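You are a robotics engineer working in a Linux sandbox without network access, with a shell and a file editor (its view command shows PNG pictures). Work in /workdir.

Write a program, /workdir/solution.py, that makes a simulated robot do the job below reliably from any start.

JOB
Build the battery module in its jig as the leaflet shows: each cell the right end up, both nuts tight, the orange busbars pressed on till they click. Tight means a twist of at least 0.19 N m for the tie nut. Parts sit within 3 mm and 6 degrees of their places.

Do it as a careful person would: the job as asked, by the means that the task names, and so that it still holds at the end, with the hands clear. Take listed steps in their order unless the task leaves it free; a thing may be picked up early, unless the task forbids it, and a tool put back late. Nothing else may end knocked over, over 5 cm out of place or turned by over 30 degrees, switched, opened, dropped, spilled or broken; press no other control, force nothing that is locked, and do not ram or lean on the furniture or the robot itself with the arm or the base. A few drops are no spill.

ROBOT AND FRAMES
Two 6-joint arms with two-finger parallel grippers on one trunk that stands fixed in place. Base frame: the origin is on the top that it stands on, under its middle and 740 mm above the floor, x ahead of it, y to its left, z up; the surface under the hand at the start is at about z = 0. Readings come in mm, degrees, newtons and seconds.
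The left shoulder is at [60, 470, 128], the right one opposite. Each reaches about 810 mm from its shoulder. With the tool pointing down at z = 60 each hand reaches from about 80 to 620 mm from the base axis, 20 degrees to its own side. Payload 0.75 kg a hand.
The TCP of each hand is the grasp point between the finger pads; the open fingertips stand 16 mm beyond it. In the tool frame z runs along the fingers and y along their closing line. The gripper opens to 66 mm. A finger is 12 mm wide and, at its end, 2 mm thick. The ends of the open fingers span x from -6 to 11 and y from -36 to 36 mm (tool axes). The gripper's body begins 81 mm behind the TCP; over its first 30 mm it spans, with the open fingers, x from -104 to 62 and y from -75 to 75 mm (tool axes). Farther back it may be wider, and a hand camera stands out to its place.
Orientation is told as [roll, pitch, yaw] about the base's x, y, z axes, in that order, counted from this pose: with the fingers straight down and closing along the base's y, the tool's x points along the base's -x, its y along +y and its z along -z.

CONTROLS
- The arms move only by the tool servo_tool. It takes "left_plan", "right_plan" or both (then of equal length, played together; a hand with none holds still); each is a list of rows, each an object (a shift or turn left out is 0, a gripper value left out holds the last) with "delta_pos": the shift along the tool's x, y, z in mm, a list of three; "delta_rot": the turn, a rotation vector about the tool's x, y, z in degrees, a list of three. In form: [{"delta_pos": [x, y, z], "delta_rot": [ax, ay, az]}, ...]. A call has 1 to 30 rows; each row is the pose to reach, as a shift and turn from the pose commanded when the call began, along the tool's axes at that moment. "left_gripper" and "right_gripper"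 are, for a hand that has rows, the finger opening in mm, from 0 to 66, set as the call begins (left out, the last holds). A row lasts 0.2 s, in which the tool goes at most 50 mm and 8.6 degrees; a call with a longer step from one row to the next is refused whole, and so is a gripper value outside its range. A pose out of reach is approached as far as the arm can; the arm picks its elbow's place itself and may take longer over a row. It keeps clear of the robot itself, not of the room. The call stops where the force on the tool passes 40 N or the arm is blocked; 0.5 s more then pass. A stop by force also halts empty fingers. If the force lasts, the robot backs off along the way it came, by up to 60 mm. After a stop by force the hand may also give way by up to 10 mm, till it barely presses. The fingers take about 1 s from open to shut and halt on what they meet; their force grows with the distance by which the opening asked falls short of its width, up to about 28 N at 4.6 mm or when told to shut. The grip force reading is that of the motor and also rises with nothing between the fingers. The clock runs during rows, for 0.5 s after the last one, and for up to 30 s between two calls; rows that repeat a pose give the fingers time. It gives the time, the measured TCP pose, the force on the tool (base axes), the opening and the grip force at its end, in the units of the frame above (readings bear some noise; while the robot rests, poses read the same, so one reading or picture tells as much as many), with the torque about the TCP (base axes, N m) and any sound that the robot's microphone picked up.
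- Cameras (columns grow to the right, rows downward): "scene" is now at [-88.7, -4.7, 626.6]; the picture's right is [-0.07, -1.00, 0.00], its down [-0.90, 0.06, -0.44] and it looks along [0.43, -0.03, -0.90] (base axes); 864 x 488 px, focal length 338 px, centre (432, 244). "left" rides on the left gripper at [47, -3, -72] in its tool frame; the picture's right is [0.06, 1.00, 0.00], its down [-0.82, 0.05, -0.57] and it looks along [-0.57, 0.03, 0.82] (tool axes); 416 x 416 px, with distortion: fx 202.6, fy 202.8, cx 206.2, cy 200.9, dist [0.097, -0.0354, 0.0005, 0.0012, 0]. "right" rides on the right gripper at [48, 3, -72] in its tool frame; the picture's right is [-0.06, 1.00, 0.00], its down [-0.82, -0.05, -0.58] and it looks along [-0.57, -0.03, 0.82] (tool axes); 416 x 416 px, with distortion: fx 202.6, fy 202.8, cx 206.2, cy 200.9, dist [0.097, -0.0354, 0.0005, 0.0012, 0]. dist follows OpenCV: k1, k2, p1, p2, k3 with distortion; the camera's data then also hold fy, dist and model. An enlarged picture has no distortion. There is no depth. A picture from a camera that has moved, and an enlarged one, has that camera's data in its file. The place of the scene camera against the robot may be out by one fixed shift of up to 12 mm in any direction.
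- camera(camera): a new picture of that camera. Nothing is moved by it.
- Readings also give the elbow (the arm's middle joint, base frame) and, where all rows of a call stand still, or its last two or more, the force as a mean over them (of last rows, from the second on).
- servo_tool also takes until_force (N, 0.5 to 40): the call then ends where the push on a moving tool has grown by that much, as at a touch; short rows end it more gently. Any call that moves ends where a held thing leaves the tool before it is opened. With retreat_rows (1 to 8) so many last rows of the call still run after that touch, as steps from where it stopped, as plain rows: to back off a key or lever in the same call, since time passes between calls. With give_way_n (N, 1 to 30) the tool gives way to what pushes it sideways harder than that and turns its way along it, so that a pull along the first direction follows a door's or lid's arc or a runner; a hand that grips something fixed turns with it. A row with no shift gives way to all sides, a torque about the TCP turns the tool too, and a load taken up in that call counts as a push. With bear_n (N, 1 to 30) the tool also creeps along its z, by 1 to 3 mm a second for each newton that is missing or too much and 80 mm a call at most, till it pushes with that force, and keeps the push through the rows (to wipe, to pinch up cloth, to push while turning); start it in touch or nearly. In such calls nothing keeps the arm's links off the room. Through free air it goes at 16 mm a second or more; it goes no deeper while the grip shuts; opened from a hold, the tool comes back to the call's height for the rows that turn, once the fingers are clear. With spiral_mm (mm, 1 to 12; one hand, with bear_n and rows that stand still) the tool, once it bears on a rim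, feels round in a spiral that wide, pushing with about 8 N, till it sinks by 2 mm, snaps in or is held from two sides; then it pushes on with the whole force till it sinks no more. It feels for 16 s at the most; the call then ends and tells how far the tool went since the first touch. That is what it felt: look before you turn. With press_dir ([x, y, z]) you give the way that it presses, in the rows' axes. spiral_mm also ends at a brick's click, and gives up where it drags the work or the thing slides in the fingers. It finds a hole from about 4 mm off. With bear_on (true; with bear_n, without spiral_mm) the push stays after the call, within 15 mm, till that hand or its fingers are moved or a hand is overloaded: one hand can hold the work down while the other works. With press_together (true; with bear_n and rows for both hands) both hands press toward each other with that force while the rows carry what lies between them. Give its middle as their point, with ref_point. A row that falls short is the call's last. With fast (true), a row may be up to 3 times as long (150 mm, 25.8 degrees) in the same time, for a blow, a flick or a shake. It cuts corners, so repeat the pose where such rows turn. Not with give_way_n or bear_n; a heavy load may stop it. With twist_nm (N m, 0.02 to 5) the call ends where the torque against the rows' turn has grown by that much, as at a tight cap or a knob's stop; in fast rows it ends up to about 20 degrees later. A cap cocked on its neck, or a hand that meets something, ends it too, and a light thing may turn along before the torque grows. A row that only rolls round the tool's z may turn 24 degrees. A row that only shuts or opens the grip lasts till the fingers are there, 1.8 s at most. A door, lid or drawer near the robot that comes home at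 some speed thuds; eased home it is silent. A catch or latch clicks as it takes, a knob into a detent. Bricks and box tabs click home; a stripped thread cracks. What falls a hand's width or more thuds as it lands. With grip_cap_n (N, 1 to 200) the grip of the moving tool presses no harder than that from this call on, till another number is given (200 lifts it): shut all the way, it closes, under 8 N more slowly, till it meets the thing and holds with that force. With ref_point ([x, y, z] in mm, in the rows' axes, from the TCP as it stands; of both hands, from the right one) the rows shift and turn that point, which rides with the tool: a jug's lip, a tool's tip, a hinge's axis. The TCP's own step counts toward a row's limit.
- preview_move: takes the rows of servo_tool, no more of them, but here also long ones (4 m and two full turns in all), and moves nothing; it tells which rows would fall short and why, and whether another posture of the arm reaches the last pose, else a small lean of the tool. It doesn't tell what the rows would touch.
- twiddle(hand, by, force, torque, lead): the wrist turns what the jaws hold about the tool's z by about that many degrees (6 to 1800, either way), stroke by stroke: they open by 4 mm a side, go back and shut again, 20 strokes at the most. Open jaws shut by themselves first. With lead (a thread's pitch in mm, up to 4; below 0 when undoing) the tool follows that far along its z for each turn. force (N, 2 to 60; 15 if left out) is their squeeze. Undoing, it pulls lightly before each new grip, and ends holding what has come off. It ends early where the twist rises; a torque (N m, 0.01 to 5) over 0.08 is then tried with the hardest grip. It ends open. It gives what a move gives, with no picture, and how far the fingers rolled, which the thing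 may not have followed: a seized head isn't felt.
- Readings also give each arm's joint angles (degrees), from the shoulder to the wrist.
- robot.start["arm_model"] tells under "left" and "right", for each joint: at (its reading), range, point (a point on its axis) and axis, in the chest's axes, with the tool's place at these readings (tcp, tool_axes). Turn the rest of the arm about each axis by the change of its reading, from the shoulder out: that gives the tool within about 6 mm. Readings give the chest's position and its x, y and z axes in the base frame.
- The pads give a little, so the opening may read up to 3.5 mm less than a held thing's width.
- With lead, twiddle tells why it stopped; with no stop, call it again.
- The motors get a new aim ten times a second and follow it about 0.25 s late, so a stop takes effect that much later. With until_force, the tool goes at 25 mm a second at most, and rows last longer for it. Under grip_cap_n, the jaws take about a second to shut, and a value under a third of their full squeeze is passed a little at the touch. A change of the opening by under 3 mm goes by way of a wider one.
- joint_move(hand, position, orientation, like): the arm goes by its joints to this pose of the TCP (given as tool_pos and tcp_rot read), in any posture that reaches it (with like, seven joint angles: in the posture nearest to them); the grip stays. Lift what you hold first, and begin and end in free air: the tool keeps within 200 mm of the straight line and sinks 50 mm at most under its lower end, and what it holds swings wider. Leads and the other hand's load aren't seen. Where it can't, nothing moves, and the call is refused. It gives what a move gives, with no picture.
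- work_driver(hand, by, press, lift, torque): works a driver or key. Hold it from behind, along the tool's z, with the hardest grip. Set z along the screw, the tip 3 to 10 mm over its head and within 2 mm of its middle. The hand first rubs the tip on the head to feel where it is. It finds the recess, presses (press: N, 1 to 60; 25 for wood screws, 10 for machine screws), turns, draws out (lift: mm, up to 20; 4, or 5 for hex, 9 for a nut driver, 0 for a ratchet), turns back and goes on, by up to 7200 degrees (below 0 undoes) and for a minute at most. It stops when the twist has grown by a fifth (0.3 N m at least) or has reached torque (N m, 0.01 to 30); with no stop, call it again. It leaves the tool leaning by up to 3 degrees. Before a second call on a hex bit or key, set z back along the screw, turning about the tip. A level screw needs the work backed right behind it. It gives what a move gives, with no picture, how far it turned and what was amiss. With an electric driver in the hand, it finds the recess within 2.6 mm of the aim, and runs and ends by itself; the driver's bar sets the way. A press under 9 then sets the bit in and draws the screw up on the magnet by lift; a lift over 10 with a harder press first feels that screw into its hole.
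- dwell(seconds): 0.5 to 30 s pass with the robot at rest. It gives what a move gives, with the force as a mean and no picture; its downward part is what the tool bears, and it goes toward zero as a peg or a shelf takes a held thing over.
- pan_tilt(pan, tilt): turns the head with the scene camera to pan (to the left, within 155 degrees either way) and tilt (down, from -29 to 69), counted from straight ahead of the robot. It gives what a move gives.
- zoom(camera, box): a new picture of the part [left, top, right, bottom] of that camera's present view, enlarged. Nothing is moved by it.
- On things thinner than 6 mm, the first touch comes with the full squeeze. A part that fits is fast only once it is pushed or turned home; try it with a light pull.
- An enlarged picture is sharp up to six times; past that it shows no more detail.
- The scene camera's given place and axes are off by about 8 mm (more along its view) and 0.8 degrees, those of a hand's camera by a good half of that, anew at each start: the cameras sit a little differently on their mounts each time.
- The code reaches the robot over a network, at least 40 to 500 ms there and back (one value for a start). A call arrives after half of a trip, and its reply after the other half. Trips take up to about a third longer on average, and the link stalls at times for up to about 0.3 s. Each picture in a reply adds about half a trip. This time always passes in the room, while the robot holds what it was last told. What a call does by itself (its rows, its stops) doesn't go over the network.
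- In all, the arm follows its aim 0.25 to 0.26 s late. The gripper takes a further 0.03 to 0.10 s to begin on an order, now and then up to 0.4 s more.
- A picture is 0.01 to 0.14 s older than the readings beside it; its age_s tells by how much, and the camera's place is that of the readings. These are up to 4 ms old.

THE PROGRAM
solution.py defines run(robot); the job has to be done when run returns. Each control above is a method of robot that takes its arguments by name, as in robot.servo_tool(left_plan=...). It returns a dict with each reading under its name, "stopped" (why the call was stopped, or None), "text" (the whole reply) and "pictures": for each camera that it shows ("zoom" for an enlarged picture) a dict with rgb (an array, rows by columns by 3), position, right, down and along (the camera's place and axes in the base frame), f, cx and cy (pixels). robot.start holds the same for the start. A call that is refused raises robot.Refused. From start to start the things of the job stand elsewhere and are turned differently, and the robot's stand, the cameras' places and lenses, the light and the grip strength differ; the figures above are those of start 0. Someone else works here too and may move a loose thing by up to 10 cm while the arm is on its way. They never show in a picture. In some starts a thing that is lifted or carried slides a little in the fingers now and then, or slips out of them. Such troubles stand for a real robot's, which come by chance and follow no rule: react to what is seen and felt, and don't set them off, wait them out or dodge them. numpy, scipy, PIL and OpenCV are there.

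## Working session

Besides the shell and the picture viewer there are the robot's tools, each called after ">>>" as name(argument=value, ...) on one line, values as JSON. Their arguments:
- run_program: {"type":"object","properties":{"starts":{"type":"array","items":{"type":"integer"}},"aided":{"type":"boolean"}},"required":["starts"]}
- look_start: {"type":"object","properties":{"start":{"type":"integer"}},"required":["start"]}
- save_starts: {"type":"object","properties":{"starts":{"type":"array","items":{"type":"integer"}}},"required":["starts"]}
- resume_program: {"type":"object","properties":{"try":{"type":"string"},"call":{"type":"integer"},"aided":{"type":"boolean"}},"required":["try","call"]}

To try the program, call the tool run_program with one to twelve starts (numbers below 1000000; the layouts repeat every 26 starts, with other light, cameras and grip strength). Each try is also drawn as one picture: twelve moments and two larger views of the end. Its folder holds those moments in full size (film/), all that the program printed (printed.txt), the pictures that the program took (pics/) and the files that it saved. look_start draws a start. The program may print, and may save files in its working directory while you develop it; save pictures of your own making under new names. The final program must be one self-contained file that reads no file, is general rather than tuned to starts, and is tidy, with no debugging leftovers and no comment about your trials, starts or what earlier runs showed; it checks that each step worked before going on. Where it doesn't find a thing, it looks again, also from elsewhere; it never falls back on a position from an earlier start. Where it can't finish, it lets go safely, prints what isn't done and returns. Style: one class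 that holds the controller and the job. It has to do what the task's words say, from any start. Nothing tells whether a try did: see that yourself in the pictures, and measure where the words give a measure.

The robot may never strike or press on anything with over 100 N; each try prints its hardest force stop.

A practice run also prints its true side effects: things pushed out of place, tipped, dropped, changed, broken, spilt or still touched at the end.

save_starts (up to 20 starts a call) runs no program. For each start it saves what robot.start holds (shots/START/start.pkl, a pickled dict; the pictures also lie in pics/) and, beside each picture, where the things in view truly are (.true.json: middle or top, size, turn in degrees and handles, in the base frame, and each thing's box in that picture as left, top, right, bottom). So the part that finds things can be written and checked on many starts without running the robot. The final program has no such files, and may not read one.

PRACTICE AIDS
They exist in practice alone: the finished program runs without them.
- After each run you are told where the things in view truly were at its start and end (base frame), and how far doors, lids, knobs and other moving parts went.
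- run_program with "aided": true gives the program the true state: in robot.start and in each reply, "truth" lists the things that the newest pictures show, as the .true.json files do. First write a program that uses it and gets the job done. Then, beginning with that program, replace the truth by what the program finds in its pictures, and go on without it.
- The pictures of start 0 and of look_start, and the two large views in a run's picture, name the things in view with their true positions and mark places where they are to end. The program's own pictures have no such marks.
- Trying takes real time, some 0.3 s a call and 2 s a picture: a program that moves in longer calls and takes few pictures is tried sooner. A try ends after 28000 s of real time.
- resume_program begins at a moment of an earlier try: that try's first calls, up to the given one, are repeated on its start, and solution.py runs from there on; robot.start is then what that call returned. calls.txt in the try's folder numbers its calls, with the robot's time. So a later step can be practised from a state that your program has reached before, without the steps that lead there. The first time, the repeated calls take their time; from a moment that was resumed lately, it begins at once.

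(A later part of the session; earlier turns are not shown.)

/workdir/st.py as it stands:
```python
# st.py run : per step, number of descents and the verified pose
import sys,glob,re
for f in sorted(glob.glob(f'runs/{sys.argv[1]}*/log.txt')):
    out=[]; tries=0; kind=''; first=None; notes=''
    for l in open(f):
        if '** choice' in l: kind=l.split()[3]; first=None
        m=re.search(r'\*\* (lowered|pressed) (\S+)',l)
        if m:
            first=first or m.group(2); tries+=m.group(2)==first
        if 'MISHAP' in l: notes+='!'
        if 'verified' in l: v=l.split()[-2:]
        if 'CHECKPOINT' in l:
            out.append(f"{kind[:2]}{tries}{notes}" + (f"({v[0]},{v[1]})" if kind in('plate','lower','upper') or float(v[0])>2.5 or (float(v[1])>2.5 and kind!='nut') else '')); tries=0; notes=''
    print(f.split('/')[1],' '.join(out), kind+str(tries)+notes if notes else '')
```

>>> run_program(starts=[208,209,210,211,212,213,214,215,216,217,218,219])

```text
start 208: the program ran to its end; ended at 1502 s after 807 calls; force stops 0; side effects: none; picture: runs/058_start208/film.png
truly, at the start (base frame, mm): lower cell holder middle [97.0, -242.0, 47.0], turned -122.0 degrees; cooling plate middle [425.0, 291.0, 21.0], turned 95.0 degrees; upper cell holder middle [307.0, -385.0, 7.0], turned -107.0 degrees; module cell middle [252.0, 269.0, 39.0], turned -98.0 degrees; module cell middle [212.0, 319.0, 39.0], turned -51.0 degrees; module cell middle [200.0, 231.0, 39.0], turned -4.0 degrees; module cell middle [303.0, 306.0, 39.0], turned 43.0 degrees; module cell middle [285.0, 176.0, 39.0], turned 90.0 degrees; module cell middle [194.0, 188.0, 39.0], turned 137.0 degrees; module cell middle [240.0, 182.0, 39.0], turned -176.0 degrees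; module cell middle [206.0, 275.0, 39.0], turned -129.0 degrees; module cell middle [246.0, 225.0, 39.0], turned -82.0 degrees; module cell middle [297.0, 263.0, 39.0], turned -35.0 degrees; module cell middle [257.0, 312.0, 39.0], turned 12.0 degrees; module cell middle [291.0, 219.0, 39.0], turned 59.0 degrees; insulated busbar middle [389.0, 51.0, 17.0], turned -81.0 degrees
truly, at the end (base frame, mm): lower cell holder middle [272.0, -40.0, 57.0], turned -90.0 degrees; cooling plate middle [272.0, -39.0, 53.0], turned 90.0 degrees; upper cell holder middle [272.0, -39.0, 82.0], turned -90.0 degrees; module cell middle [254.0, 25.0, 49.0], turned 13.0 degrees; module cell middle [290.0, 26.0, 49.0], turned 121.0 degrees; module cell middle [254.0, -52.0, 49.0], turned 169.0 degrees; module cell middle [254.0, -1.0, 49.0], turned 121.0 degrees; module cell middle [254.0, -79.0, 49.0], turned 1.0 degrees; module cell middle [291.0, -79.0, 49.0], turned -172.0 degrees; module cell middle [254.0, -105.0, 49.0], turned 97.0 degrees; module cell middle [290.0, -52.0, 49.0], turned 39.0 degrees; module cell middle [254.0, -27.0, 49.0], turned -35.0 degrees; module cell middle [290.0, -27.0, 49.0], turned -6.0 degrees; module cell middle [290.0, -1.0, 49.0], turned 163.0 degrees; module cell middle [290.0, -105.0, 49.0], turned -51.0 degrees; insulated busbar middle [272.0, 13.0, 97.0], turned -90.0 degrees
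The module is built.
calls 807 t=1502.1 real=1414 cpu=73

start 209: the program ran to its end; ended at 1214 s after 775 calls; force stops 0; side effects: none; picture: runs/058_start209/film.png
truly, at the start (base frame, mm): lower cell holder middle [86.0, -235.0, 47.0], turned -106.0 degrees; cooling plate middle [115.0, 138.0, 21.0], turned -82.0 degrees; upper cell holder middle [308.0, -268.0, 7.0], turned 109.0 degrees; module cell middle [397.0, 362.0, 39.0], turned -77.0 degrees; module cell middle [342.0, 395.0, 39.0], turned -30.0 degrees; module cell middle [362.0, 309.0, 39.0], turned 17.0 degrees; module cell middle [432.0, 415.0, 39.0], turned 64.0 degrees; module cell middle [461.0, 287.0, 39.0], turned 111.0 degrees; module cell middle [372.0, 266.0, 39.0], turned 158.0 degrees; module cell middle [416.0, 276.0, 39.0], turned -155.0 degrees; module cell middle [352.0, 352.0, 39.0], turned -108.0 degrees; module cell middle [406.0, 319.0, 39.0], turned -61.0 degrees; module cell middle [441.0, 372.0, 39.0], turned -14.0 degrees; module cell middle [387.0, 405.0, 39.0], turned 33.0 degrees; module cell middle [451.0, 329.0, 39.0], turned 80.0 degrees; insulated busbar middle [408.0, 143.0, 17.0], turned -91.0 degrees
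truly, at the end (base frame, mm): lower cell holder middle [272.0, 60.0, 57.0], turned -90.0 degrees; cooling plate middle [272.0, 60.0, 53.0], turned -90.0 degrees; upper cell holder middle [273.0, 59.0, 82.0], turned 90.0 degrees; module cell middle [290.0, 73.0, 49.0], turned -168.0 degrees; module cell middle [255.0, 125.0, 49.0], turned 20.0 degrees; module cell middle [291.0, -5.0, 49.0], turned -74.0 degrees; module cell middle [291.0, 99.0, 49.0], turned -26.0 degrees; module cell middle [291.0, 21.0, 49.0], turned 21.0 degrees; module cell middle [255.0, 21.0, 49.0], turned 68.0 degrees; module cell middle [254.0, -5.0, 49.0], turned 115.0 degrees; module cell middle [255.0, 47.0, 49.0], turned 100.0 degrees; module cell middle [255.0, 73.0, 49.0], turned -150.0 degrees; module cell middle [291.0, 125.0, 49.0], turned -104.0 degrees; module cell middle [255.0, 99.0, 49.0], turned -56.0 degrees; module cell middle [291.0, 47.0, 49.0], turned -11.0 degrees; insulated busbar middle [273.0, 111.0, 97.0], turned -90.0 degrees
The module is built.
calls 775 t=1213.8 real=1292 cpu=57

start 210: the program ran to its end; ended at 1399 s after 937 calls; force stops 0; side effects: none; picture: runs/058_start210/film.png
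truly, at the start (base frame, mm): lower cell holder middle [61.0, -183.0, 47.0], turned 109.0 degrees; cooling plate middle [346.0, 263.0, 21.0], turned 74.0 degrees; upper cell holder middle [319.0, -435.0, 7.0], turned 4.0 degrees; module cell middle [103.0, 253.0, 39.0], turned -80.0 degrees; module cell middle [50.0, 288.0, 39.0], turned -33.0 degrees; module cell middle [65.0, 201.0, 39.0], turned 14.0 degrees; module cell middle [140.0, 304.0, 39.0], turned 61.0 degrees; module cell middle [163.0, 174.0, 39.0], turned 108.0 degrees; module cell middle [73.0, 158.0, 39.0], turned 155.0 degrees; module cell middle [118.0, 166.0, 39.0], turned -158.0 degrees; module cell middle [57.0, 245.0, 39.0], turned -111.0 degrees; module cell middle [110.0, 210.0, 39.0], turned -64.0 degrees; module cell middle [148.0, 261.0, 39.0], turned -17.0 degrees; module cell middle [95.0, 296.0, 39.0], turned 30.0 degrees; module cell middle [156.0, 218.0, 39.0], turned 77.0 degrees; insulated busbar middle [400.0, 44.0, 17.0], turned -92.0 degrees
truly, at the end (base frame, mm): lower cell holder middle [222.0, -40.0, 57.0], turned -90.0 degrees; cooling plate middle [222.0, -40.0, 53.0], turned 90.0 degrees; upper cell holder middle [222.0, -40.0, 82.0], turned 90.0 degrees; module cell middle [204.0, 25.0, 49.0], turned 110.0 degrees; module cell middle [204.0, -53.0, 49.0], turned -135.0 degrees; module cell middle [203.0, -1.0, 49.0], turned -57.0 degrees; module cell middle [204.0, -79.0, 49.0], turned 159.0 degrees; module cell middle [204.0, -105.0, 49.0], turned -88.0 degrees; module cell middle [204.0, -27.0, 49.0], turned 84.0 degrees; insulated busbar middle [222.0, 12.0, 97.0], turned -90.0 degrees; insulated busbar middle [222.0, -40.0, 97.0], turned -90.0 degrees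; insulated busbar middle [222.0, -92.0, 97.0], turned -90.0 degrees; tie nut middle [221.0, -146.0, 97.0], turned -28.0 degrees; tie nut middle [222.0, 66.0, 97.0], turned 42.0 degrees; graded cell tray middle [106.0, 231.0, 12.0], turned -80.0 degrees
The module is built.
calls 937 t=1399.0 real=1547 cpu=92

start 211: the program ran to its end; ended at 1216 s after 815 calls; force stops 0; side effects: none; picture: runs/058_start211/film.png
truly, at the start (base frame, mm): lower cell holder middle [171.0, -234.0, 47.0], turned 95.0 degrees; cooling plate middle [308.0, 568.0, 21.0], turned 146.0 degrees; upper cell holder middle [311.0, -359.0, 7.0], turned -89.0 degrees; module cell middle [342.0, 345.0, 39.0], turned -61.0 degrees; module cell middle [280.0, 361.0, 39.0], turned -14.0 degrees; module cell middle [323.0, 284.0, 39.0], turned 33.0 degrees; module cell middle [360.0, 406.0, 39.0], turned 80.0 degrees; module cell middle [425.0, 291.0, 39.0], turned 127.0 degrees; module cell middle [344.0, 246.0, 39.0], turned 174.0 degrees; module cell middle [384.0, 268.0, 39.0], turned -139.0 degrees; module cell middle [301.0, 323.0, 39.0], turned -92.0 degrees; module cell middle [363.0, 307.0, 39.0], turned -45.0 degrees; module cell middle [382.0, 368.0, 39.0], turned 2.0 degrees; module cell middle [320.0, 384.0, 39.0], turned 49.0 degrees; module cell middle [403.0, 329.0, 39.0], turned 96.0 degrees; insulated busbar middle [399.0, 112.0, 17.0], turned -83.0 degrees
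truly, at the end (base frame, mm): lower cell holder middle [272.0, 60.0, 57.0], turned -90.0 degrees; cooling plate middle [272.0, 60.0, 53.0], turned -90.0 degrees; upper cell holder middle [272.0, 60.0, 82.0], turned -90.0 degrees; module cell middle [290.0, 72.0, 49.0], turned 149.0 degrees; module cell middle [254.0, 125.0, 49.0], turned 76.0 degrees; module cell middle [253.0, -6.0, 49.0], turned -57.0 degrees; module cell middle [290.0, 98.0, 49.0], turned -90.0 degrees; module cell middle [254.0, 72.0, 49.0], turned 37.0 degrees; module cell middle [254.0, 20.0, 49.0], turned 84.0 degrees; module cell middle [289.0, -6.0, 49.0], turned 130.0 degrees; module cell middle [253.0, 46.0, 49.0], turned 57.0 degrees; module cell middle [290.0, 20.0, 49.0], turned -135.0 degrees; module cell middle [290.0, 125.0, 49.0], turned -87.0 degrees; module cell middle [254.0, 99.0, 49.0], turned 139.0 degrees; module cell middle [290.0, 47.0, 49.0], turned 8.0 degrees; insulated busbar middle [272.0, 112.0, 97.0], turned -90.0 degrees
The module is built.
calls 815 t=1216.2 real=1325 cpu=60

start 212: the program ran to its end; ended at 1314 s after 837 calls; force stops 0; side effects: none; picture: runs/058_start212/film.png
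truly, at the start (base frame, mm): lower cell holder middle [129.0, -291.0, 47.0], turned -174.0 degrees; cooling plate middle [492.0, 367.0, 21.0], turned -162.0 degrees; upper cell holder middle [314.0, -363.0, 7.0], turned -92.0 degrees; module cell middle [179.0, 228.0, 39.0], turned -119.0 degrees; module cell middle [160.0, 289.0, 39.0], turned -72.0 degrees; module cell middle [118.0, 212.0, 39.0], turned -25.0 degrees; module cell middle [241.0, 244.0, 39.0], turned 22.0 degrees; module cell middle [177.0, 129.0, 39.0], turned 69.0 degrees; module cell middle [96.0, 174.0, 39.0], turned 116.0 degrees; module cell middle [137.0, 151.0, 39.0], turned 163.0 degrees; module cell middle [139.0, 250.0, 39.0], turned -150.0 degrees; module cell middle [158.0, 190.0, 39.0], turned -103.0 degrees; module cell middle [219.0, 206.0, 39.0], turned -56.0 degrees; module cell middle [201.0, 267.0, 39.0], turned -9.0 degrees; module cell middle [198.0, 167.0, 39.0], turned 38.0 degrees; insulated busbar middle [374.0, 144.0, 17.0], turned -77.0 degrees
truly, at the end (base frame, mm): lower cell holder middle [272.0, -40.0, 57.0], turned -90.0 degrees; cooling plate middle [271.0, -40.0, 53.0], turned 90.0 degrees; upper cell holder middle [272.0, -40.0, 82.0], turned -90.0 degrees; module cell middle [254.0, 25.0, 49.0], turned 52.0 degrees; module cell middle [253.0, -53.0, 49.0], turned 166.0 degrees; module cell middle [253.0, -79.0, 49.0], turned 100.0 degrees; module cell middle [254.0, -27.0, 49.0], turned 125.0 degrees; module cell middle [254.0, -1.0, 49.0], turned 162.0 degrees; module cell middle [253.0, -105.0, 49.0], turned -52.0 degrees; insulated busbar middle [271.0, -92.0, 97.0], turned -90.0 degrees; insulated busbar middle [272.0, -40.0, 97.0], turned -90.0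 degrees; insulated busbar middle [272.0, 12.0, 97.0], turned -90.0 degrees; tie nut middle [271.0, -146.0, 97.0], turned -33.0 degrees; tie nut middle [272.0, 66.0, 97.0], turned 71.0 degrees; graded cell tray middle [169.0, 209.0, 12.0], turned -119.0 degrees; busbar tray middle [393.0, 66.0, 4.0], turned -77.0 degrees
The module is built.
calls 837 t=1313.8 real=1366 cpu=76

start 213: the program ran to its end; ended at 1604 s after 858 calls; force stops 0; side effects: none; picture: runs/058_start213/film.png
truly, at the start (base frame, mm): lower cell holder middle [131.0, -293.0, 47.0], turned 142.0 degrees; cooling plate middle [524.0, 340.0, 21.0], turned 129.0 degrees; upper cell holder middle [326.0, -263.0, 7.0], turned -80.0 degrees; module cell middle [270.0, 346.0, 39.0], turned -92.0 degrees; module cell middle [225.0, 391.0, 39.0], turned -45.0 degrees; module cell middle [222.0, 303.0, 39.0], turned 2.0 degrees; module cell middle [317.0, 388.0, 39.0], turned 49.0 degrees; module cell middle [313.0, 256.0, 39.0], turned 96.0 degrees; module cell middle [221.0, 259.0, 39.0], turned 143.0 degrees; module cell middle [267.0, 258.0, 39.0], turned -170.0 degrees; module cell middle [224.0, 347.0, 39.0], turned -123.0 degrees; module cell middle [268.0, 302.0, 39.0], turned -76.0 degrees; module cell middle [316.0, 344.0, 39.0], turned -29.0 degrees; module cell middle [271.0, 390.0, 39.0], turned 18.0 degrees; module cell middle [314.0, 300.0, 39.0], turned 65.0 degrees; insulated busbar middle [389.0, 131.0, 17.0], turned -84.0 degrees
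truly, at the end (base frame, mm): lower cell holder middle [272.0, 60.0, 57.0], turned -90.0 degrees; cooling plate middle [272.0, 61.0, 53.0], turned 91.0 degrees; upper cell holder middle [272.0, 60.0, 82.0], turned -90.0 degrees; module cell middle [290.0, 73.0, 49.0], turned 58.0 degrees; module cell middle [254.0, 47.0, 49.0], turned 107.0 degrees; module cell middle [290.0, 99.0, 49.0], turned 138.0 degrees; module cell middle [290.0, 21.0, 49.0], turned 8.0 degrees; module cell middle [254.0, 21.0, 49.0], turned -47.0 degrees; module cell middle [255.0, -5.0, 49.0], turned -100.0 degrees; module cell middle [254.0, 73.0, 49.0], turned 32.0 degrees; module cell middle [254.0, 125.0, 49.0], turned 121.0 degrees; module cell middle [254.0, 99.0, 49.0], turned 107.0 degrees; module cell middle [291.0, -5.0, 49.0], turned -84.0 degrees; insulated busbar middle [272.0, 112.0, 97.0], turned -90.0 degrees; insulated busbar middle [272.0, 60.0, 97.0], turned -89.0 degrees; insulated busbar middle [273.0, 8.0, 97.0], turned -90.0 degrees
The module is built.
calls 858 t=1603.8 real=1517 cpu=76

start 214: the program ran to its end; ended at 1432 s after 818 calls; force stops 0; side effects: none; picture: runs/058_start214/film.png
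truly, at the start (base frame, mm): lower cell holder middle [89.0, -309.0, 47.0], turned 150.0 degrees; cooling plate middle [146.0, 197.0, 21.0], turned 67.0 degrees; upper cell holder middle [352.0, -341.0, 7.0], turned -97.0 degrees; module cell middle [331.0, 261.0, 39.0], turned -75.0 degrees; module cell middle [275.0, 292.0, 39.0], turned -28.0 degrees; module cell middle [297.0, 207.0, 39.0], turned 19.0 degrees; module cell middle [364.0, 315.0, 39.0], turned 66.0 degrees; module cell middle [397.0, 188.0, 39.0], turned 113.0 degrees; module cell middle [308.0, 164.0, 39.0], turned 160.0 degrees; module cell middle [353.0, 176.0, 39.0], turned -153.0 degrees; module cell middle [286.0, 250.0, 39.0], turned -106.0 degrees; module cell middle [342.0, 219.0, 39.0], turned -59.0 degrees; module cell middle [375.0, 273.0, 39.0], turned -12.0 degrees; module cell middle [319.0, 304.0, 39.0], turned 35.0 degrees; module cell middle [386.0, 230.0, 39.0], turned 82.0 degrees; insulated busbar middle [410.0, 40.0, 17.0], turned -96.0 degrees
truly, at the end (base frame, mm): lower cell holder middle [272.0, -40.0, 57.0], turned -90.0 degrees; cooling plate middle [271.0, -39.0, 53.0], turned -90.0 degrees; upper cell holder middle [272.0, -40.0, 82.0], turned -90.0 degrees; module cell middle [289.0, -27.0, 49.0], turned -163.0 degrees; module cell middle [254.0, 25.0, 49.0], turned 123.0 degrees; module cell middle [289.0, -105.0, 49.0], turned 29.0 degrees; module cell middle [290.0, -1.0, 49.0], turned -24.0 degrees; module cell middle [290.0, -79.0, 49.0], turned 22.0 degrees; module cell middle [254.0, -79.0, 49.0], turned 74.0 degrees; module cell middle [253.0, -105.0, 49.0], turned 117.0 degrees; module cell middle [254.0, -52.0, 49.0], turned -75.0 degrees;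 module cell middle [254.0, -27.0, 49.0], turned -148.0 degrees; module cell middle [290.0, 25.0, 49.0], turned -101.0 degrees; module cell middle [253.0, -1.0, 49.0], turned -115.0 degrees; module cell middle [290.0, -53.0, 49.0], turned -11.0 degrees; insulated busbar middle [272.0, -92.0, 97.0], turned -90.0 degrees
Trouble with the upper holder: it is not where it was seen.
The module is built.
calls 818 t=1431.8 real=1405 cpu=66

start 215: the program ran to its end; ended at 1189 s after 798 calls; force stops 0; side effects: none; picture: runs/058_start215/film.png
truly, at the start (base frame, mm): lower cell holder middle [225.0, -368.0, 47.0], turned 114.0 degrees; cooling plate middle [50.0, 236.0, 21.0], turned 92.0 degrees; upper cell holder middle [358.0, -311.0, 7.0], turned -94.0 degrees; module cell middle [331.0, 318.0, 39.0], turned -119.0 degrees; module cell middle [312.0, 379.0, 39.0], turned -72.0 degrees; module cell middle [270.0, 302.0, 39.0], turned -25.0 degrees; module cell middle [393.0, 334.0, 39.0], turned 22.0 degrees; module cell middle [329.0, 219.0, 39.0], turned 69.0 degrees; module cell middle [248.0, 263.0, 39.0], turned 116.0 degrees; module cell middle [288.0, 241.0, 39.0], turned 163.0 degrees; module cell middle [291.0, 340.0, 39.0], turned -150.0 degrees; module cell middle [310.0, 280.0, 39.0], turned -103.0 degrees; module cell middle [371.0, 296.0, 39.0], turned -56.0 degrees; module cell middle [353.0, 356.0, 39.0], turned -9.0 degrees; module cell middle [350.0, 257.0, 39.0], turned 38.0 degrees; insulated busbar middle [435.0, 111.0, 17.0], turned -87.0 degrees
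truly, at the end (base frame, mm): lower cell holder middle [272.0, 10.0, 57.0], turned -90.0 degrees; cooling plate middle [273.0, 9.0, 53.0], turned 90.0 degrees; upper cell holder middle [272.0, 9.0, 82.0], turned -90.0 degrees; module cell middle [254.0, 75.0, 49.0], turned 91.0 degrees; module cell middle [290.0, 74.0, 49.0], turned 58.0 degrees; module cell middle [254.0, -4.0, 49.0], turned 125.0 degrees; module cell middle [254.0, 48.0, 49.0], turned -68.0 degrees; module cell middle [254.0, -30.0, 49.0], turned -21.0 degrees; module cell middle [290.0, -30.0, 49.0], turned -74.0 degrees; module cell middle [253.0, -56.0, 49.0], turned 54.0 degrees; module cell middle [290.0, -4.0, 49.0], turned 0.0 degrees; module cell middle [254.0, 22.0, 49.0], turned 126.0 degrees; module cell middle [290.0, 22.0, 49.0], turned -146.0 degrees; module cell middle [290.0, 48.0, 49.0], turned 20.0 degrees; module cell middle [290.0, -56.0, 49.0], turned -53.0 degrees; insulated busbar middle [273.0, 61.0, 97.0], turned -90.0 degrees
Trouble with a tie nut: it is not where it was seen.
The module is built.
calls 798 t=1189.0 real=1258 cpu=65

start 216: the program ran to its end; ended at 1586 s after 838 calls; force stops 0; side effects: none; picture: runs/058_start216/film.png
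truly, at the start (base frame, mm): lower cell holder middle [138.0, -308.0, 47.0], turned -155.0 degrees; cooling plate middle [392.0, 297.0, 21.0], turned -114.0 degrees; upper cell holder middle [315.0, -328.0, 7.0], turned -90.0 degrees; module cell middle [243.0, 319.0, 39.0], turned -93.0 degrees; module cell middle [199.0, 366.0, 39.0], turned -46.0 degrees; module cell middle [194.0, 278.0, 39.0], turned 1.0 degrees; module cell middle [291.0, 361.0, 39.0], turned 48.0 degrees; module cell middle [284.0, 229.0, 39.0], turned 95.0 degrees; module cell middle [192.0, 234.0, 39.0], turned 142.0 degrees; module cell middle [238.0, 231.0, 39.0], turned -171.0 degrees; module cell middle [197.0, 322.0, 39.0], turned -124.0 degrees; module cell middle [240.0, 275.0, 39.0], turned -77.0 degrees; module cell middle [289.0, 317.0, 39.0], turned -30.0 degrees; module cell middle [245.0, 363.0, 39.0], turned 17.0 degrees; module cell middle [286.0, 273.0, 39.0], turned 64.0 degrees; insulated busbar middle [409.0, 129.0, 17.0], turned -90.0 degrees
truly, at the end (base frame, mm): lower cell holder middle [272.0, 10.0, 57.0], turned -90.0 degrees; cooling plate middle [271.0, 10.0, 53.0], turned -90.0 degrees; upper cell holder middle [272.0, 10.0, 82.0], turned -90.0 degrees; module cell middle [254.0, 76.0, 49.0], turned 18.0 degrees; module cell middle [254.0, -3.0, 49.0], turned 114.0 degrees; module cell middle [254.0, 49.0, 49.0], turned 139.0 degrees; module cell middle [254.0, -29.0, 49.0], turned 6.0 degrees; module cell middle [254.0, -55.0, 49.0], turned -79.0 degrees; module cell middle [254.0, 23.0, 49.0], turned 34.0 degrees; module cell middle [290.0, 23.0, 49.0], turned 79.0 degrees; module cell middle [290.0, -55.0, 49.0], turned 115.0 degrees; insulated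 busbar middle [272.0, -42.0, 97.0], turned -90.0 degrees; insulated busbar middle [272.0, 62.0, 97.0], turned -90.0 degrees; insulated busbar middle [272.0, 10.0, 97.0], turned 90.0 degrees; tie nut middle [272.0, -96.0, 97.0], turned 149.0 degrees; tie nut middle [272.0, 116.0, 97.0], turned 139.0 degrees
The module is built.
calls 838 t=1586.2 real=1534 cpu=84

start 217: the program ran to its end; ended at 1413 s after 892 calls; force stops 0; side effects: none; picture: runs/058_start217/film.png
truly, at the start (base frame, mm): lower cell holder middle [36.0, -247.0, 47.0], turned -124.0 degrees; cooling plate middle [278.0, 429.0, 21.0], turned -133.0 degrees; upper cell holder middle [231.0, -347.0, 7.0], turned -75.0 degrees; module cell middle [126.0, 212.0, 39.0], turned -64.0 degrees; module cell middle [65.0, 231.0, 39.0], turned -17.0 degrees; module cell middle [104.0, 152.0, 39.0], turned 30.0 degrees; module cell middle [148.0, 272.0, 39.0], turned 77.0 degrees; module cell middle [206.0, 153.0, 39.0], turned 124.0 degrees; module cell middle [124.0, 112.0, 39.0], turned 171.0 degrees; module cell middle [165.0, 133.0, 39.0], turned -142.0 degrees; module cell middle [85.0, 191.0, 39.0], turned -95.0 degrees; module cell middle [146.0, 172.0, 39.0], turned -48.0 degrees; module cell middle [167.0, 232.0, 39.0], turned -1.0 degrees; module cell middle [106.0, 251.0, 39.0], turned 46.0 degrees; module cell middle [187.0, 193.0, 39.0], turned 93.0 degrees; insulated busbar middle [336.0, 70.0, 17.0], turned -78.0 degrees
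truly, at the end (base frame, mm): lower cell holder middle [222.0, -40.0, 57.0], turned -90.0 degrees; cooling plate middle [222.0, -40.0, 53.0], turned -90.0 degrees; upper cell holder middle [222.0, -40.0, 82.0], turned -90.0 degrees; module cell middle [203.0, -79.0, 49.0], turned -139.0 degrees; module cell middle [203.0, -105.0, 49.0], turned -112.0 degrees; module cell middle [204.0, -27.0, 49.0], turned 22.0 degrees; module cell middle [205.0, 25.0, 49.0], turned 129.0 degrees; module cell middle [204.0, -1.0, 49.0], turned -165.0 degrees; module cell middle [203.0, -53.0, 49.0], turned -36.0 degrees; insulated busbar middle [222.0, 12.0, 97.0], turned -90.0 degrees; insulated busbar middle [222.0, -40.0, 97.0], turned -90.0 degrees; insulated busbar middle [222.0, -92.0, 97.0], turned -90.0 degrees; tie nut middle [221.0, -146.0, 97.0], turned -155.0 degrees; tie nut middle [222.0, 66.0, 97.0], turned 59.0 degrees; graded cell tray middle [136.0, 192.0, 12.0], turned -64.0 degrees
Trouble with a tie nut: it is not where it was seen.
The module is built.
calls 892 t=1412.5 real=1474 cpu=79

start 218: the program ran to its end; ended at 1280 s after 882 calls; force stops 0; side effects: none; picture: runs/058_start218/film.png
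truly, at the start (base frame, mm): lower cell holder middle [196.0, -313.0, 47.0], turned 87.0 degrees; cooling plate middle [343.0, 449.0, 21.0], turned 21.0 degrees; upper cell holder middle [301.0, -304.0, 7.0], turned -91.0 degrees; module cell middle [368.0, 288.0, 39.0], turned -71.0 degrees; module cell middle [311.0, 315.0, 39.0], turned -24.0 degrees; module cell middle [339.0, 232.0, 39.0], turned 23.0 degrees; module cell middle [398.0, 344.0, 39.0], turned 70.0 degrees; module cell middle [440.0, 219.0, 39.0], turned 117.0 degrees; module cell middle [353.0, 190.0, 39.0], turned 164.0 degrees; module cell middle [397.0, 205.0, 39.0], turned -149.0 degrees; module cell middle [325.0, 273.0, 39.0], turned -102.0 degrees; module cell middle [383.0, 246.0, 39.0], turned -55.0 degrees; module cell middle [412.0, 303.0, 39.0], turned -8.0 degrees; module cell middle [354.0, 330.0, 39.0], turned 39.0 degrees; module cell middle [426.0, 261.0, 39.0], turned 86.0 degrees; insulated busbar middle [399.0, 90.0, 17.0], turned -90.0 degrees
truly, at the end (base frame, mm): lower cell holder middle [272.0, 10.0, 57.0], turned -90.0 degrees; cooling plate middle [271.0, 10.0, 53.0], turned 90.0 degrees; upper cell holder middle [272.0, 10.0, 82.0], turned -90.0 degrees; module cell middle [290.0, 23.0, 49.0], turned -160.0 degrees; module cell middle [254.0, 75.0, 49.0], turned 167.0 degrees; module cell middle [290.0, -55.0, 49.0], turned -78.0 degrees; module cell middle [290.0, 49.0, 49.0], turned -20.0 degrees; module cell middle [290.0, -28.0, 49.0], turned 28.0 degrees; module cell middle [254.0, -29.0, 49.0], turned 75.0 degrees; module cell middle [254.0, -55.0, 49.0], turned 121.0 degrees; module cell middle [254.0, -3.0, 49.0], turned 167.0 degrees; module cell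 middle [254.0, 23.0, 49.0], turned -145.0 degrees; module cell middle [290.0, 75.0, 49.0], turned -98.0 degrees; module cell middle [254.0, 50.0, 49.0], turned -69.0 degrees; module cell middle [290.0, -2.0, 49.0], turned -4.0 degrees; insulated busbar middle [272.0, 62.0, 97.0], turned -90.0 degrees
Trouble with a plus-up cell: it catches on its way in.
The module is built.
calls 882 t=1280.4 real=1378 cpu=61

start 219: the program ran to its end; ended at 1707 s after 872 calls; force stops 0; side effects: none; picture: runs/058_start219/film.png
truly, at the start (base frame, mm): lower cell holder middle [69.0, -268.0, 47.0], turned 11.0 degrees; cooling plate middle [342.0, 331.0, 21.0], turned 107.0 degrees; upper cell holder middle [285.0, -365.0, 7.0], turned -76.0 degrees; module cell middle [119.0, 250.0, 39.0], turned -121.0 degrees; module cell middle [102.0, 311.0, 39.0], turned -74.0 degrees; module cell middle [57.0, 235.0, 39.0], turned -27.0 degrees; module cell middle [181.0, 264.0, 39.0], turned 20.0 degrees; module cell middle [114.0, 151.0, 39.0], turned 67.0 degrees; module cell middle [35.0, 197.0, 39.0], turned 114.0 degrees; module cell middle [74.0, 174.0, 39.0], turned 161.0 degrees; module cell middle [80.0, 273.0, 39.0], turned -152.0 degrees; module cell middle [97.0, 212.0, 39.0], turned -105.0 degrees; module cell middle [159.0, 226.0, 39.0], turned -58.0 degrees; module cell middle [142.0, 288.0, 39.0], turned -11.0 degrees; module cell middle [136.0, 188.0, 39.0], turned 36.0 degrees; insulated busbar middle [350.0, 101.0, 17.0], turned -81.0 degrees
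truly, at the end (base frame, mm): lower cell holder middle [222.0, -40.0, 57.0], turned -90.0 degrees; cooling plate middle [222.0, -41.0, 53.0], turned 90.0 degrees; upper cell holder middle [221.0, -40.0, 82.0], turned -90.0 degrees; module cell middle [204.0, -53.0, 49.0], turned 150.0 degrees; module cell middle [204.0, -79.0, 49.0], turned 117.0 degrees; module cell middle [204.0, 24.0, 49.0], turned -35.0 degrees; module cell middle [204.0, -27.0, 49.0], turned 45.0 degrees; module cell middle [204.0, -1.0, 49.0], turned 176.0 degrees; module cell middle [204.0, -105.0, 49.0], turned -95.0 degrees; insulated busbar middle [222.0, -92.0, 97.0], turned -90.0 degrees; insulated busbar middle [221.0, 12.0, 97.0], turned -90.0 degrees; insulated busbar middle [221.0, -40.0, 97.0], turned -90.0 degrees; tie nut middle [222.0, -146.0, 97.0], turned -23.0 degrees; tie nut middle [222.0, 66.0, 97.0], turned 130.0 degrees; graded cell tray middle [108.0, 231.0, 12.0], turned -121.0 degrees
The module is built.
calls 872 t=1706.9 real=1595 cpu=87
```

```bash
cd /workdir && ls && cat final.sh build.sh && wc -l src/*.py && python st.py 058
```

```text
__pycache__
build.sh
crop.py
dev.py
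devtail.py
e1.py
e2.py
e3.py
ed.py
ev.sh
fd.py
final.sh
fitdims.py
kin.py
lg.sh
lib.py
mont.py
nuts.pkl
old
pics
runs
shots
solution.py
src
st.py
start0
t1.py
t10.py
t11.py
t12.py
t13.py
t14.py
t15.py
t16.py
t17.py
t18.py
t19.py
t2.pkl
t2.py
t20.py
t21.py
t22.py
t23.py
t24.py
t25.py
t26.py
t27.py
t28.py
t29.py
t3.py
t30.py
t31.py
t32.py
t33.py
t34.py
t35.py
t36.py
t4.py
t40.py
t41.py
t42.py
t43.py
t44.py
t45.py
t46.py
t47.py
t48.py
t49.py
t5.py
t50.py
t51.py
t52.py
t53.py
t54.py
t55.py
t56.py
t57.py
t6.py
t60.py
t61.py
t7.py
t8.py
t9.py
tools.py
vlog.py
x1.py
x10.py
x11.py
x2.py
x3.py
x4.py
x5.py
x6.py
x7.py
x8.py
x9.py
#!/bin/sh
# final.sh : the program without its development lines
cd /workdir && ./build.sh && grep -v '#dev$' solution.py > /tmp/final.py && cp /tmp/final.py solution.py && python -m py_compile solution.py && wc -l solution.py
#!/bin/sh
# build.sh [tail files...] : concatenates the sources into solution.py
cd /workdir && cat src/a_geom.py src/b_vision.py src/b2_fit.py src/c_parts.py src/d_kin.py src/d2_fallen.py src/e_core.py src/f_job.py src/g_steps.py "$@" > solution.py && python -m py_compile solution.py
   90 src/a_geom.py
   65 src/b2_fit.py
  224 src/b_vision.py
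  203 src/c_parts.py
   75 src/d2_fallen.py
  147 src/d_kin.py
  317 src/e_core.py
  210 src/f_job.py
  418 src/g_steps.py
 1749 total
058_start208 lo1(0.6,0.5) mi1 mi1 mi1(3.0,1.4) mi1 mi1 mi1 pl3 pl1 pl1(4.0,2.8) pl1 pl1 pl1 pl1(0.7,0.6) up1(0.9,1.0) nu1 nu1 bu1 bu1 bu1 
058_start209 lo1(0.5,0.8) mi1 mi1 mi1(3.0,1.3) mi1 mi1 mi1 pl1 pl1 pl1 pl1 pl1 pl1 pl1(1.2,0.4) up1(1.2,1.4) nu1 nu1 bu1 bu1 bu1 
058_start210 lo1(0.6,0.4) mi1 mi1 mi1 mi1 mi1 mi1 pl1 pl1 pl1 pl1 pl1 pl1(2.2,2.7) pl1(1.3,0.3) up1(1.4,1.6) nu1 nu2 bu1 bu1 bu1 
058_start211 lo1(1.1,0.5) mi1 mi1 mi1(4.7,2.8) mi1 mi1(2.7,-1.4) mi1 pl1(3.3,1.6) pl1 pl1 pl1 pl1(3.2,2.2) pl1 pl1(1.1,-0.1) up1(0.7,0.5) nu1 nu2 bu1 bu1 bu1 
058_start212 lo1(0.7,0.7) mi1 mi1 mi1 mi1 mi1 mi1 pl1 pl3 pl1 pl1 pl1 pl1 pl1(1.3,-0.6) up1(1.2,0.4) nu1 nu1 bu1 bu1 bu1 
058_start213 lo1(0.7,0.6) mi1 mi1 mi1 mi1 mi1 mi1 pl1 pl1 pl1 pl1 pl1 pl1 pl1(1.7,0.0) up1(1.0,1.3) nu2 nu1 bu1 bu1 bu1 
058_start214 lo1(0.4,0.8) mi1 mi1 mi1 mi1 mi1 mi1 pl1 pl1 pl1 pl1 pl1 pl1 pl1(0.8,0.6) up1!(0.8,1.5) nu1 nu1 bu1 bu1 bu1 
058_start215 lo1(0.6,0.5) mi1 mi1 mi1 mi1 mi1 mi1 pl1 pl1 pl1 pl1 pl1 pl1(2.2,3.1) pl1(0.7,1.5) up1(1.2,1.3) nu1 nu1! bu1 bu1 bu1 
058_start216 lo1(0.5,0.8) mi1(2.8,1.3) mi1 mi1 mi1 mi1(2.8,-0.1) mi1 pl1 pl1 pl1(3.1,0.5) pl1 pl1(2.4,3.1) pl1 pl1(1.2,-1.9) up1(0.4,0.7) nu1 nu1 bu1 bu1 bu1 
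058_start217 lo1(0.6,0.2) mi1 mi1 mi1 mi1 mi1 mi1 pl1 pl2 pl1 pl1 pl1 pl1 pl1(1.2,0.5) up1(0.7,0.7) nu1 nu1! bu1 bu1 bu1 
058_start218 lo1(0.7,0.2) mi1 mi1 mi1(3.4,2.6) mi1 mi1(3.0,2.8) mi1 pl1 pl7! pl1 pl1 pl4(2.8,3.8) pl1(0.2,2.7) pl1(1.3,0.8) up1(0.2,1.5) nu1 nu1 bu1 bu1 bu1 
058_start219 lo1(0.5,0.2) mi1 mi1 mi1 mi1 mi1 mi1 pl1 pl1 pl1 pl1 pl1(3.3,2.2) pl1 pl1(1.5,-0.5) up1(0.5,0.3) nu1 nu1 bu1 bu1 bu1 
```

```bash
cd /workdir && grep -n -i "catch\|trouble" runs/058_start218/log.txt | head -20; grep -c -i "pop" runs/058*/replies.txt; cat runs/058_start218/printed.txt
```

```text
1012:[314] ** MISHAP a plus-up cell it catches on its way in
runs/058_start208/replies.txt:0
runs/058_start209/replies.txt:0
runs/058_start210/replies.txt:0
runs/058_start211/replies.txt:0
runs/058_start212/replies.txt:0
runs/058_start213/replies.txt:0
runs/058_start214/replies.txt:0
runs/058_start215/replies.txt:0
runs/058_start216/replies.txt:0
runs/058_start217/replies.txt:0
runs/058_start218/replies.txt:0
runs/058_start219/replies.txt:0
Trouble with a plus-up cell: it catches on its way in.
The module is built.
calls 882 t=1280.4 real=1378 cpu=61
```

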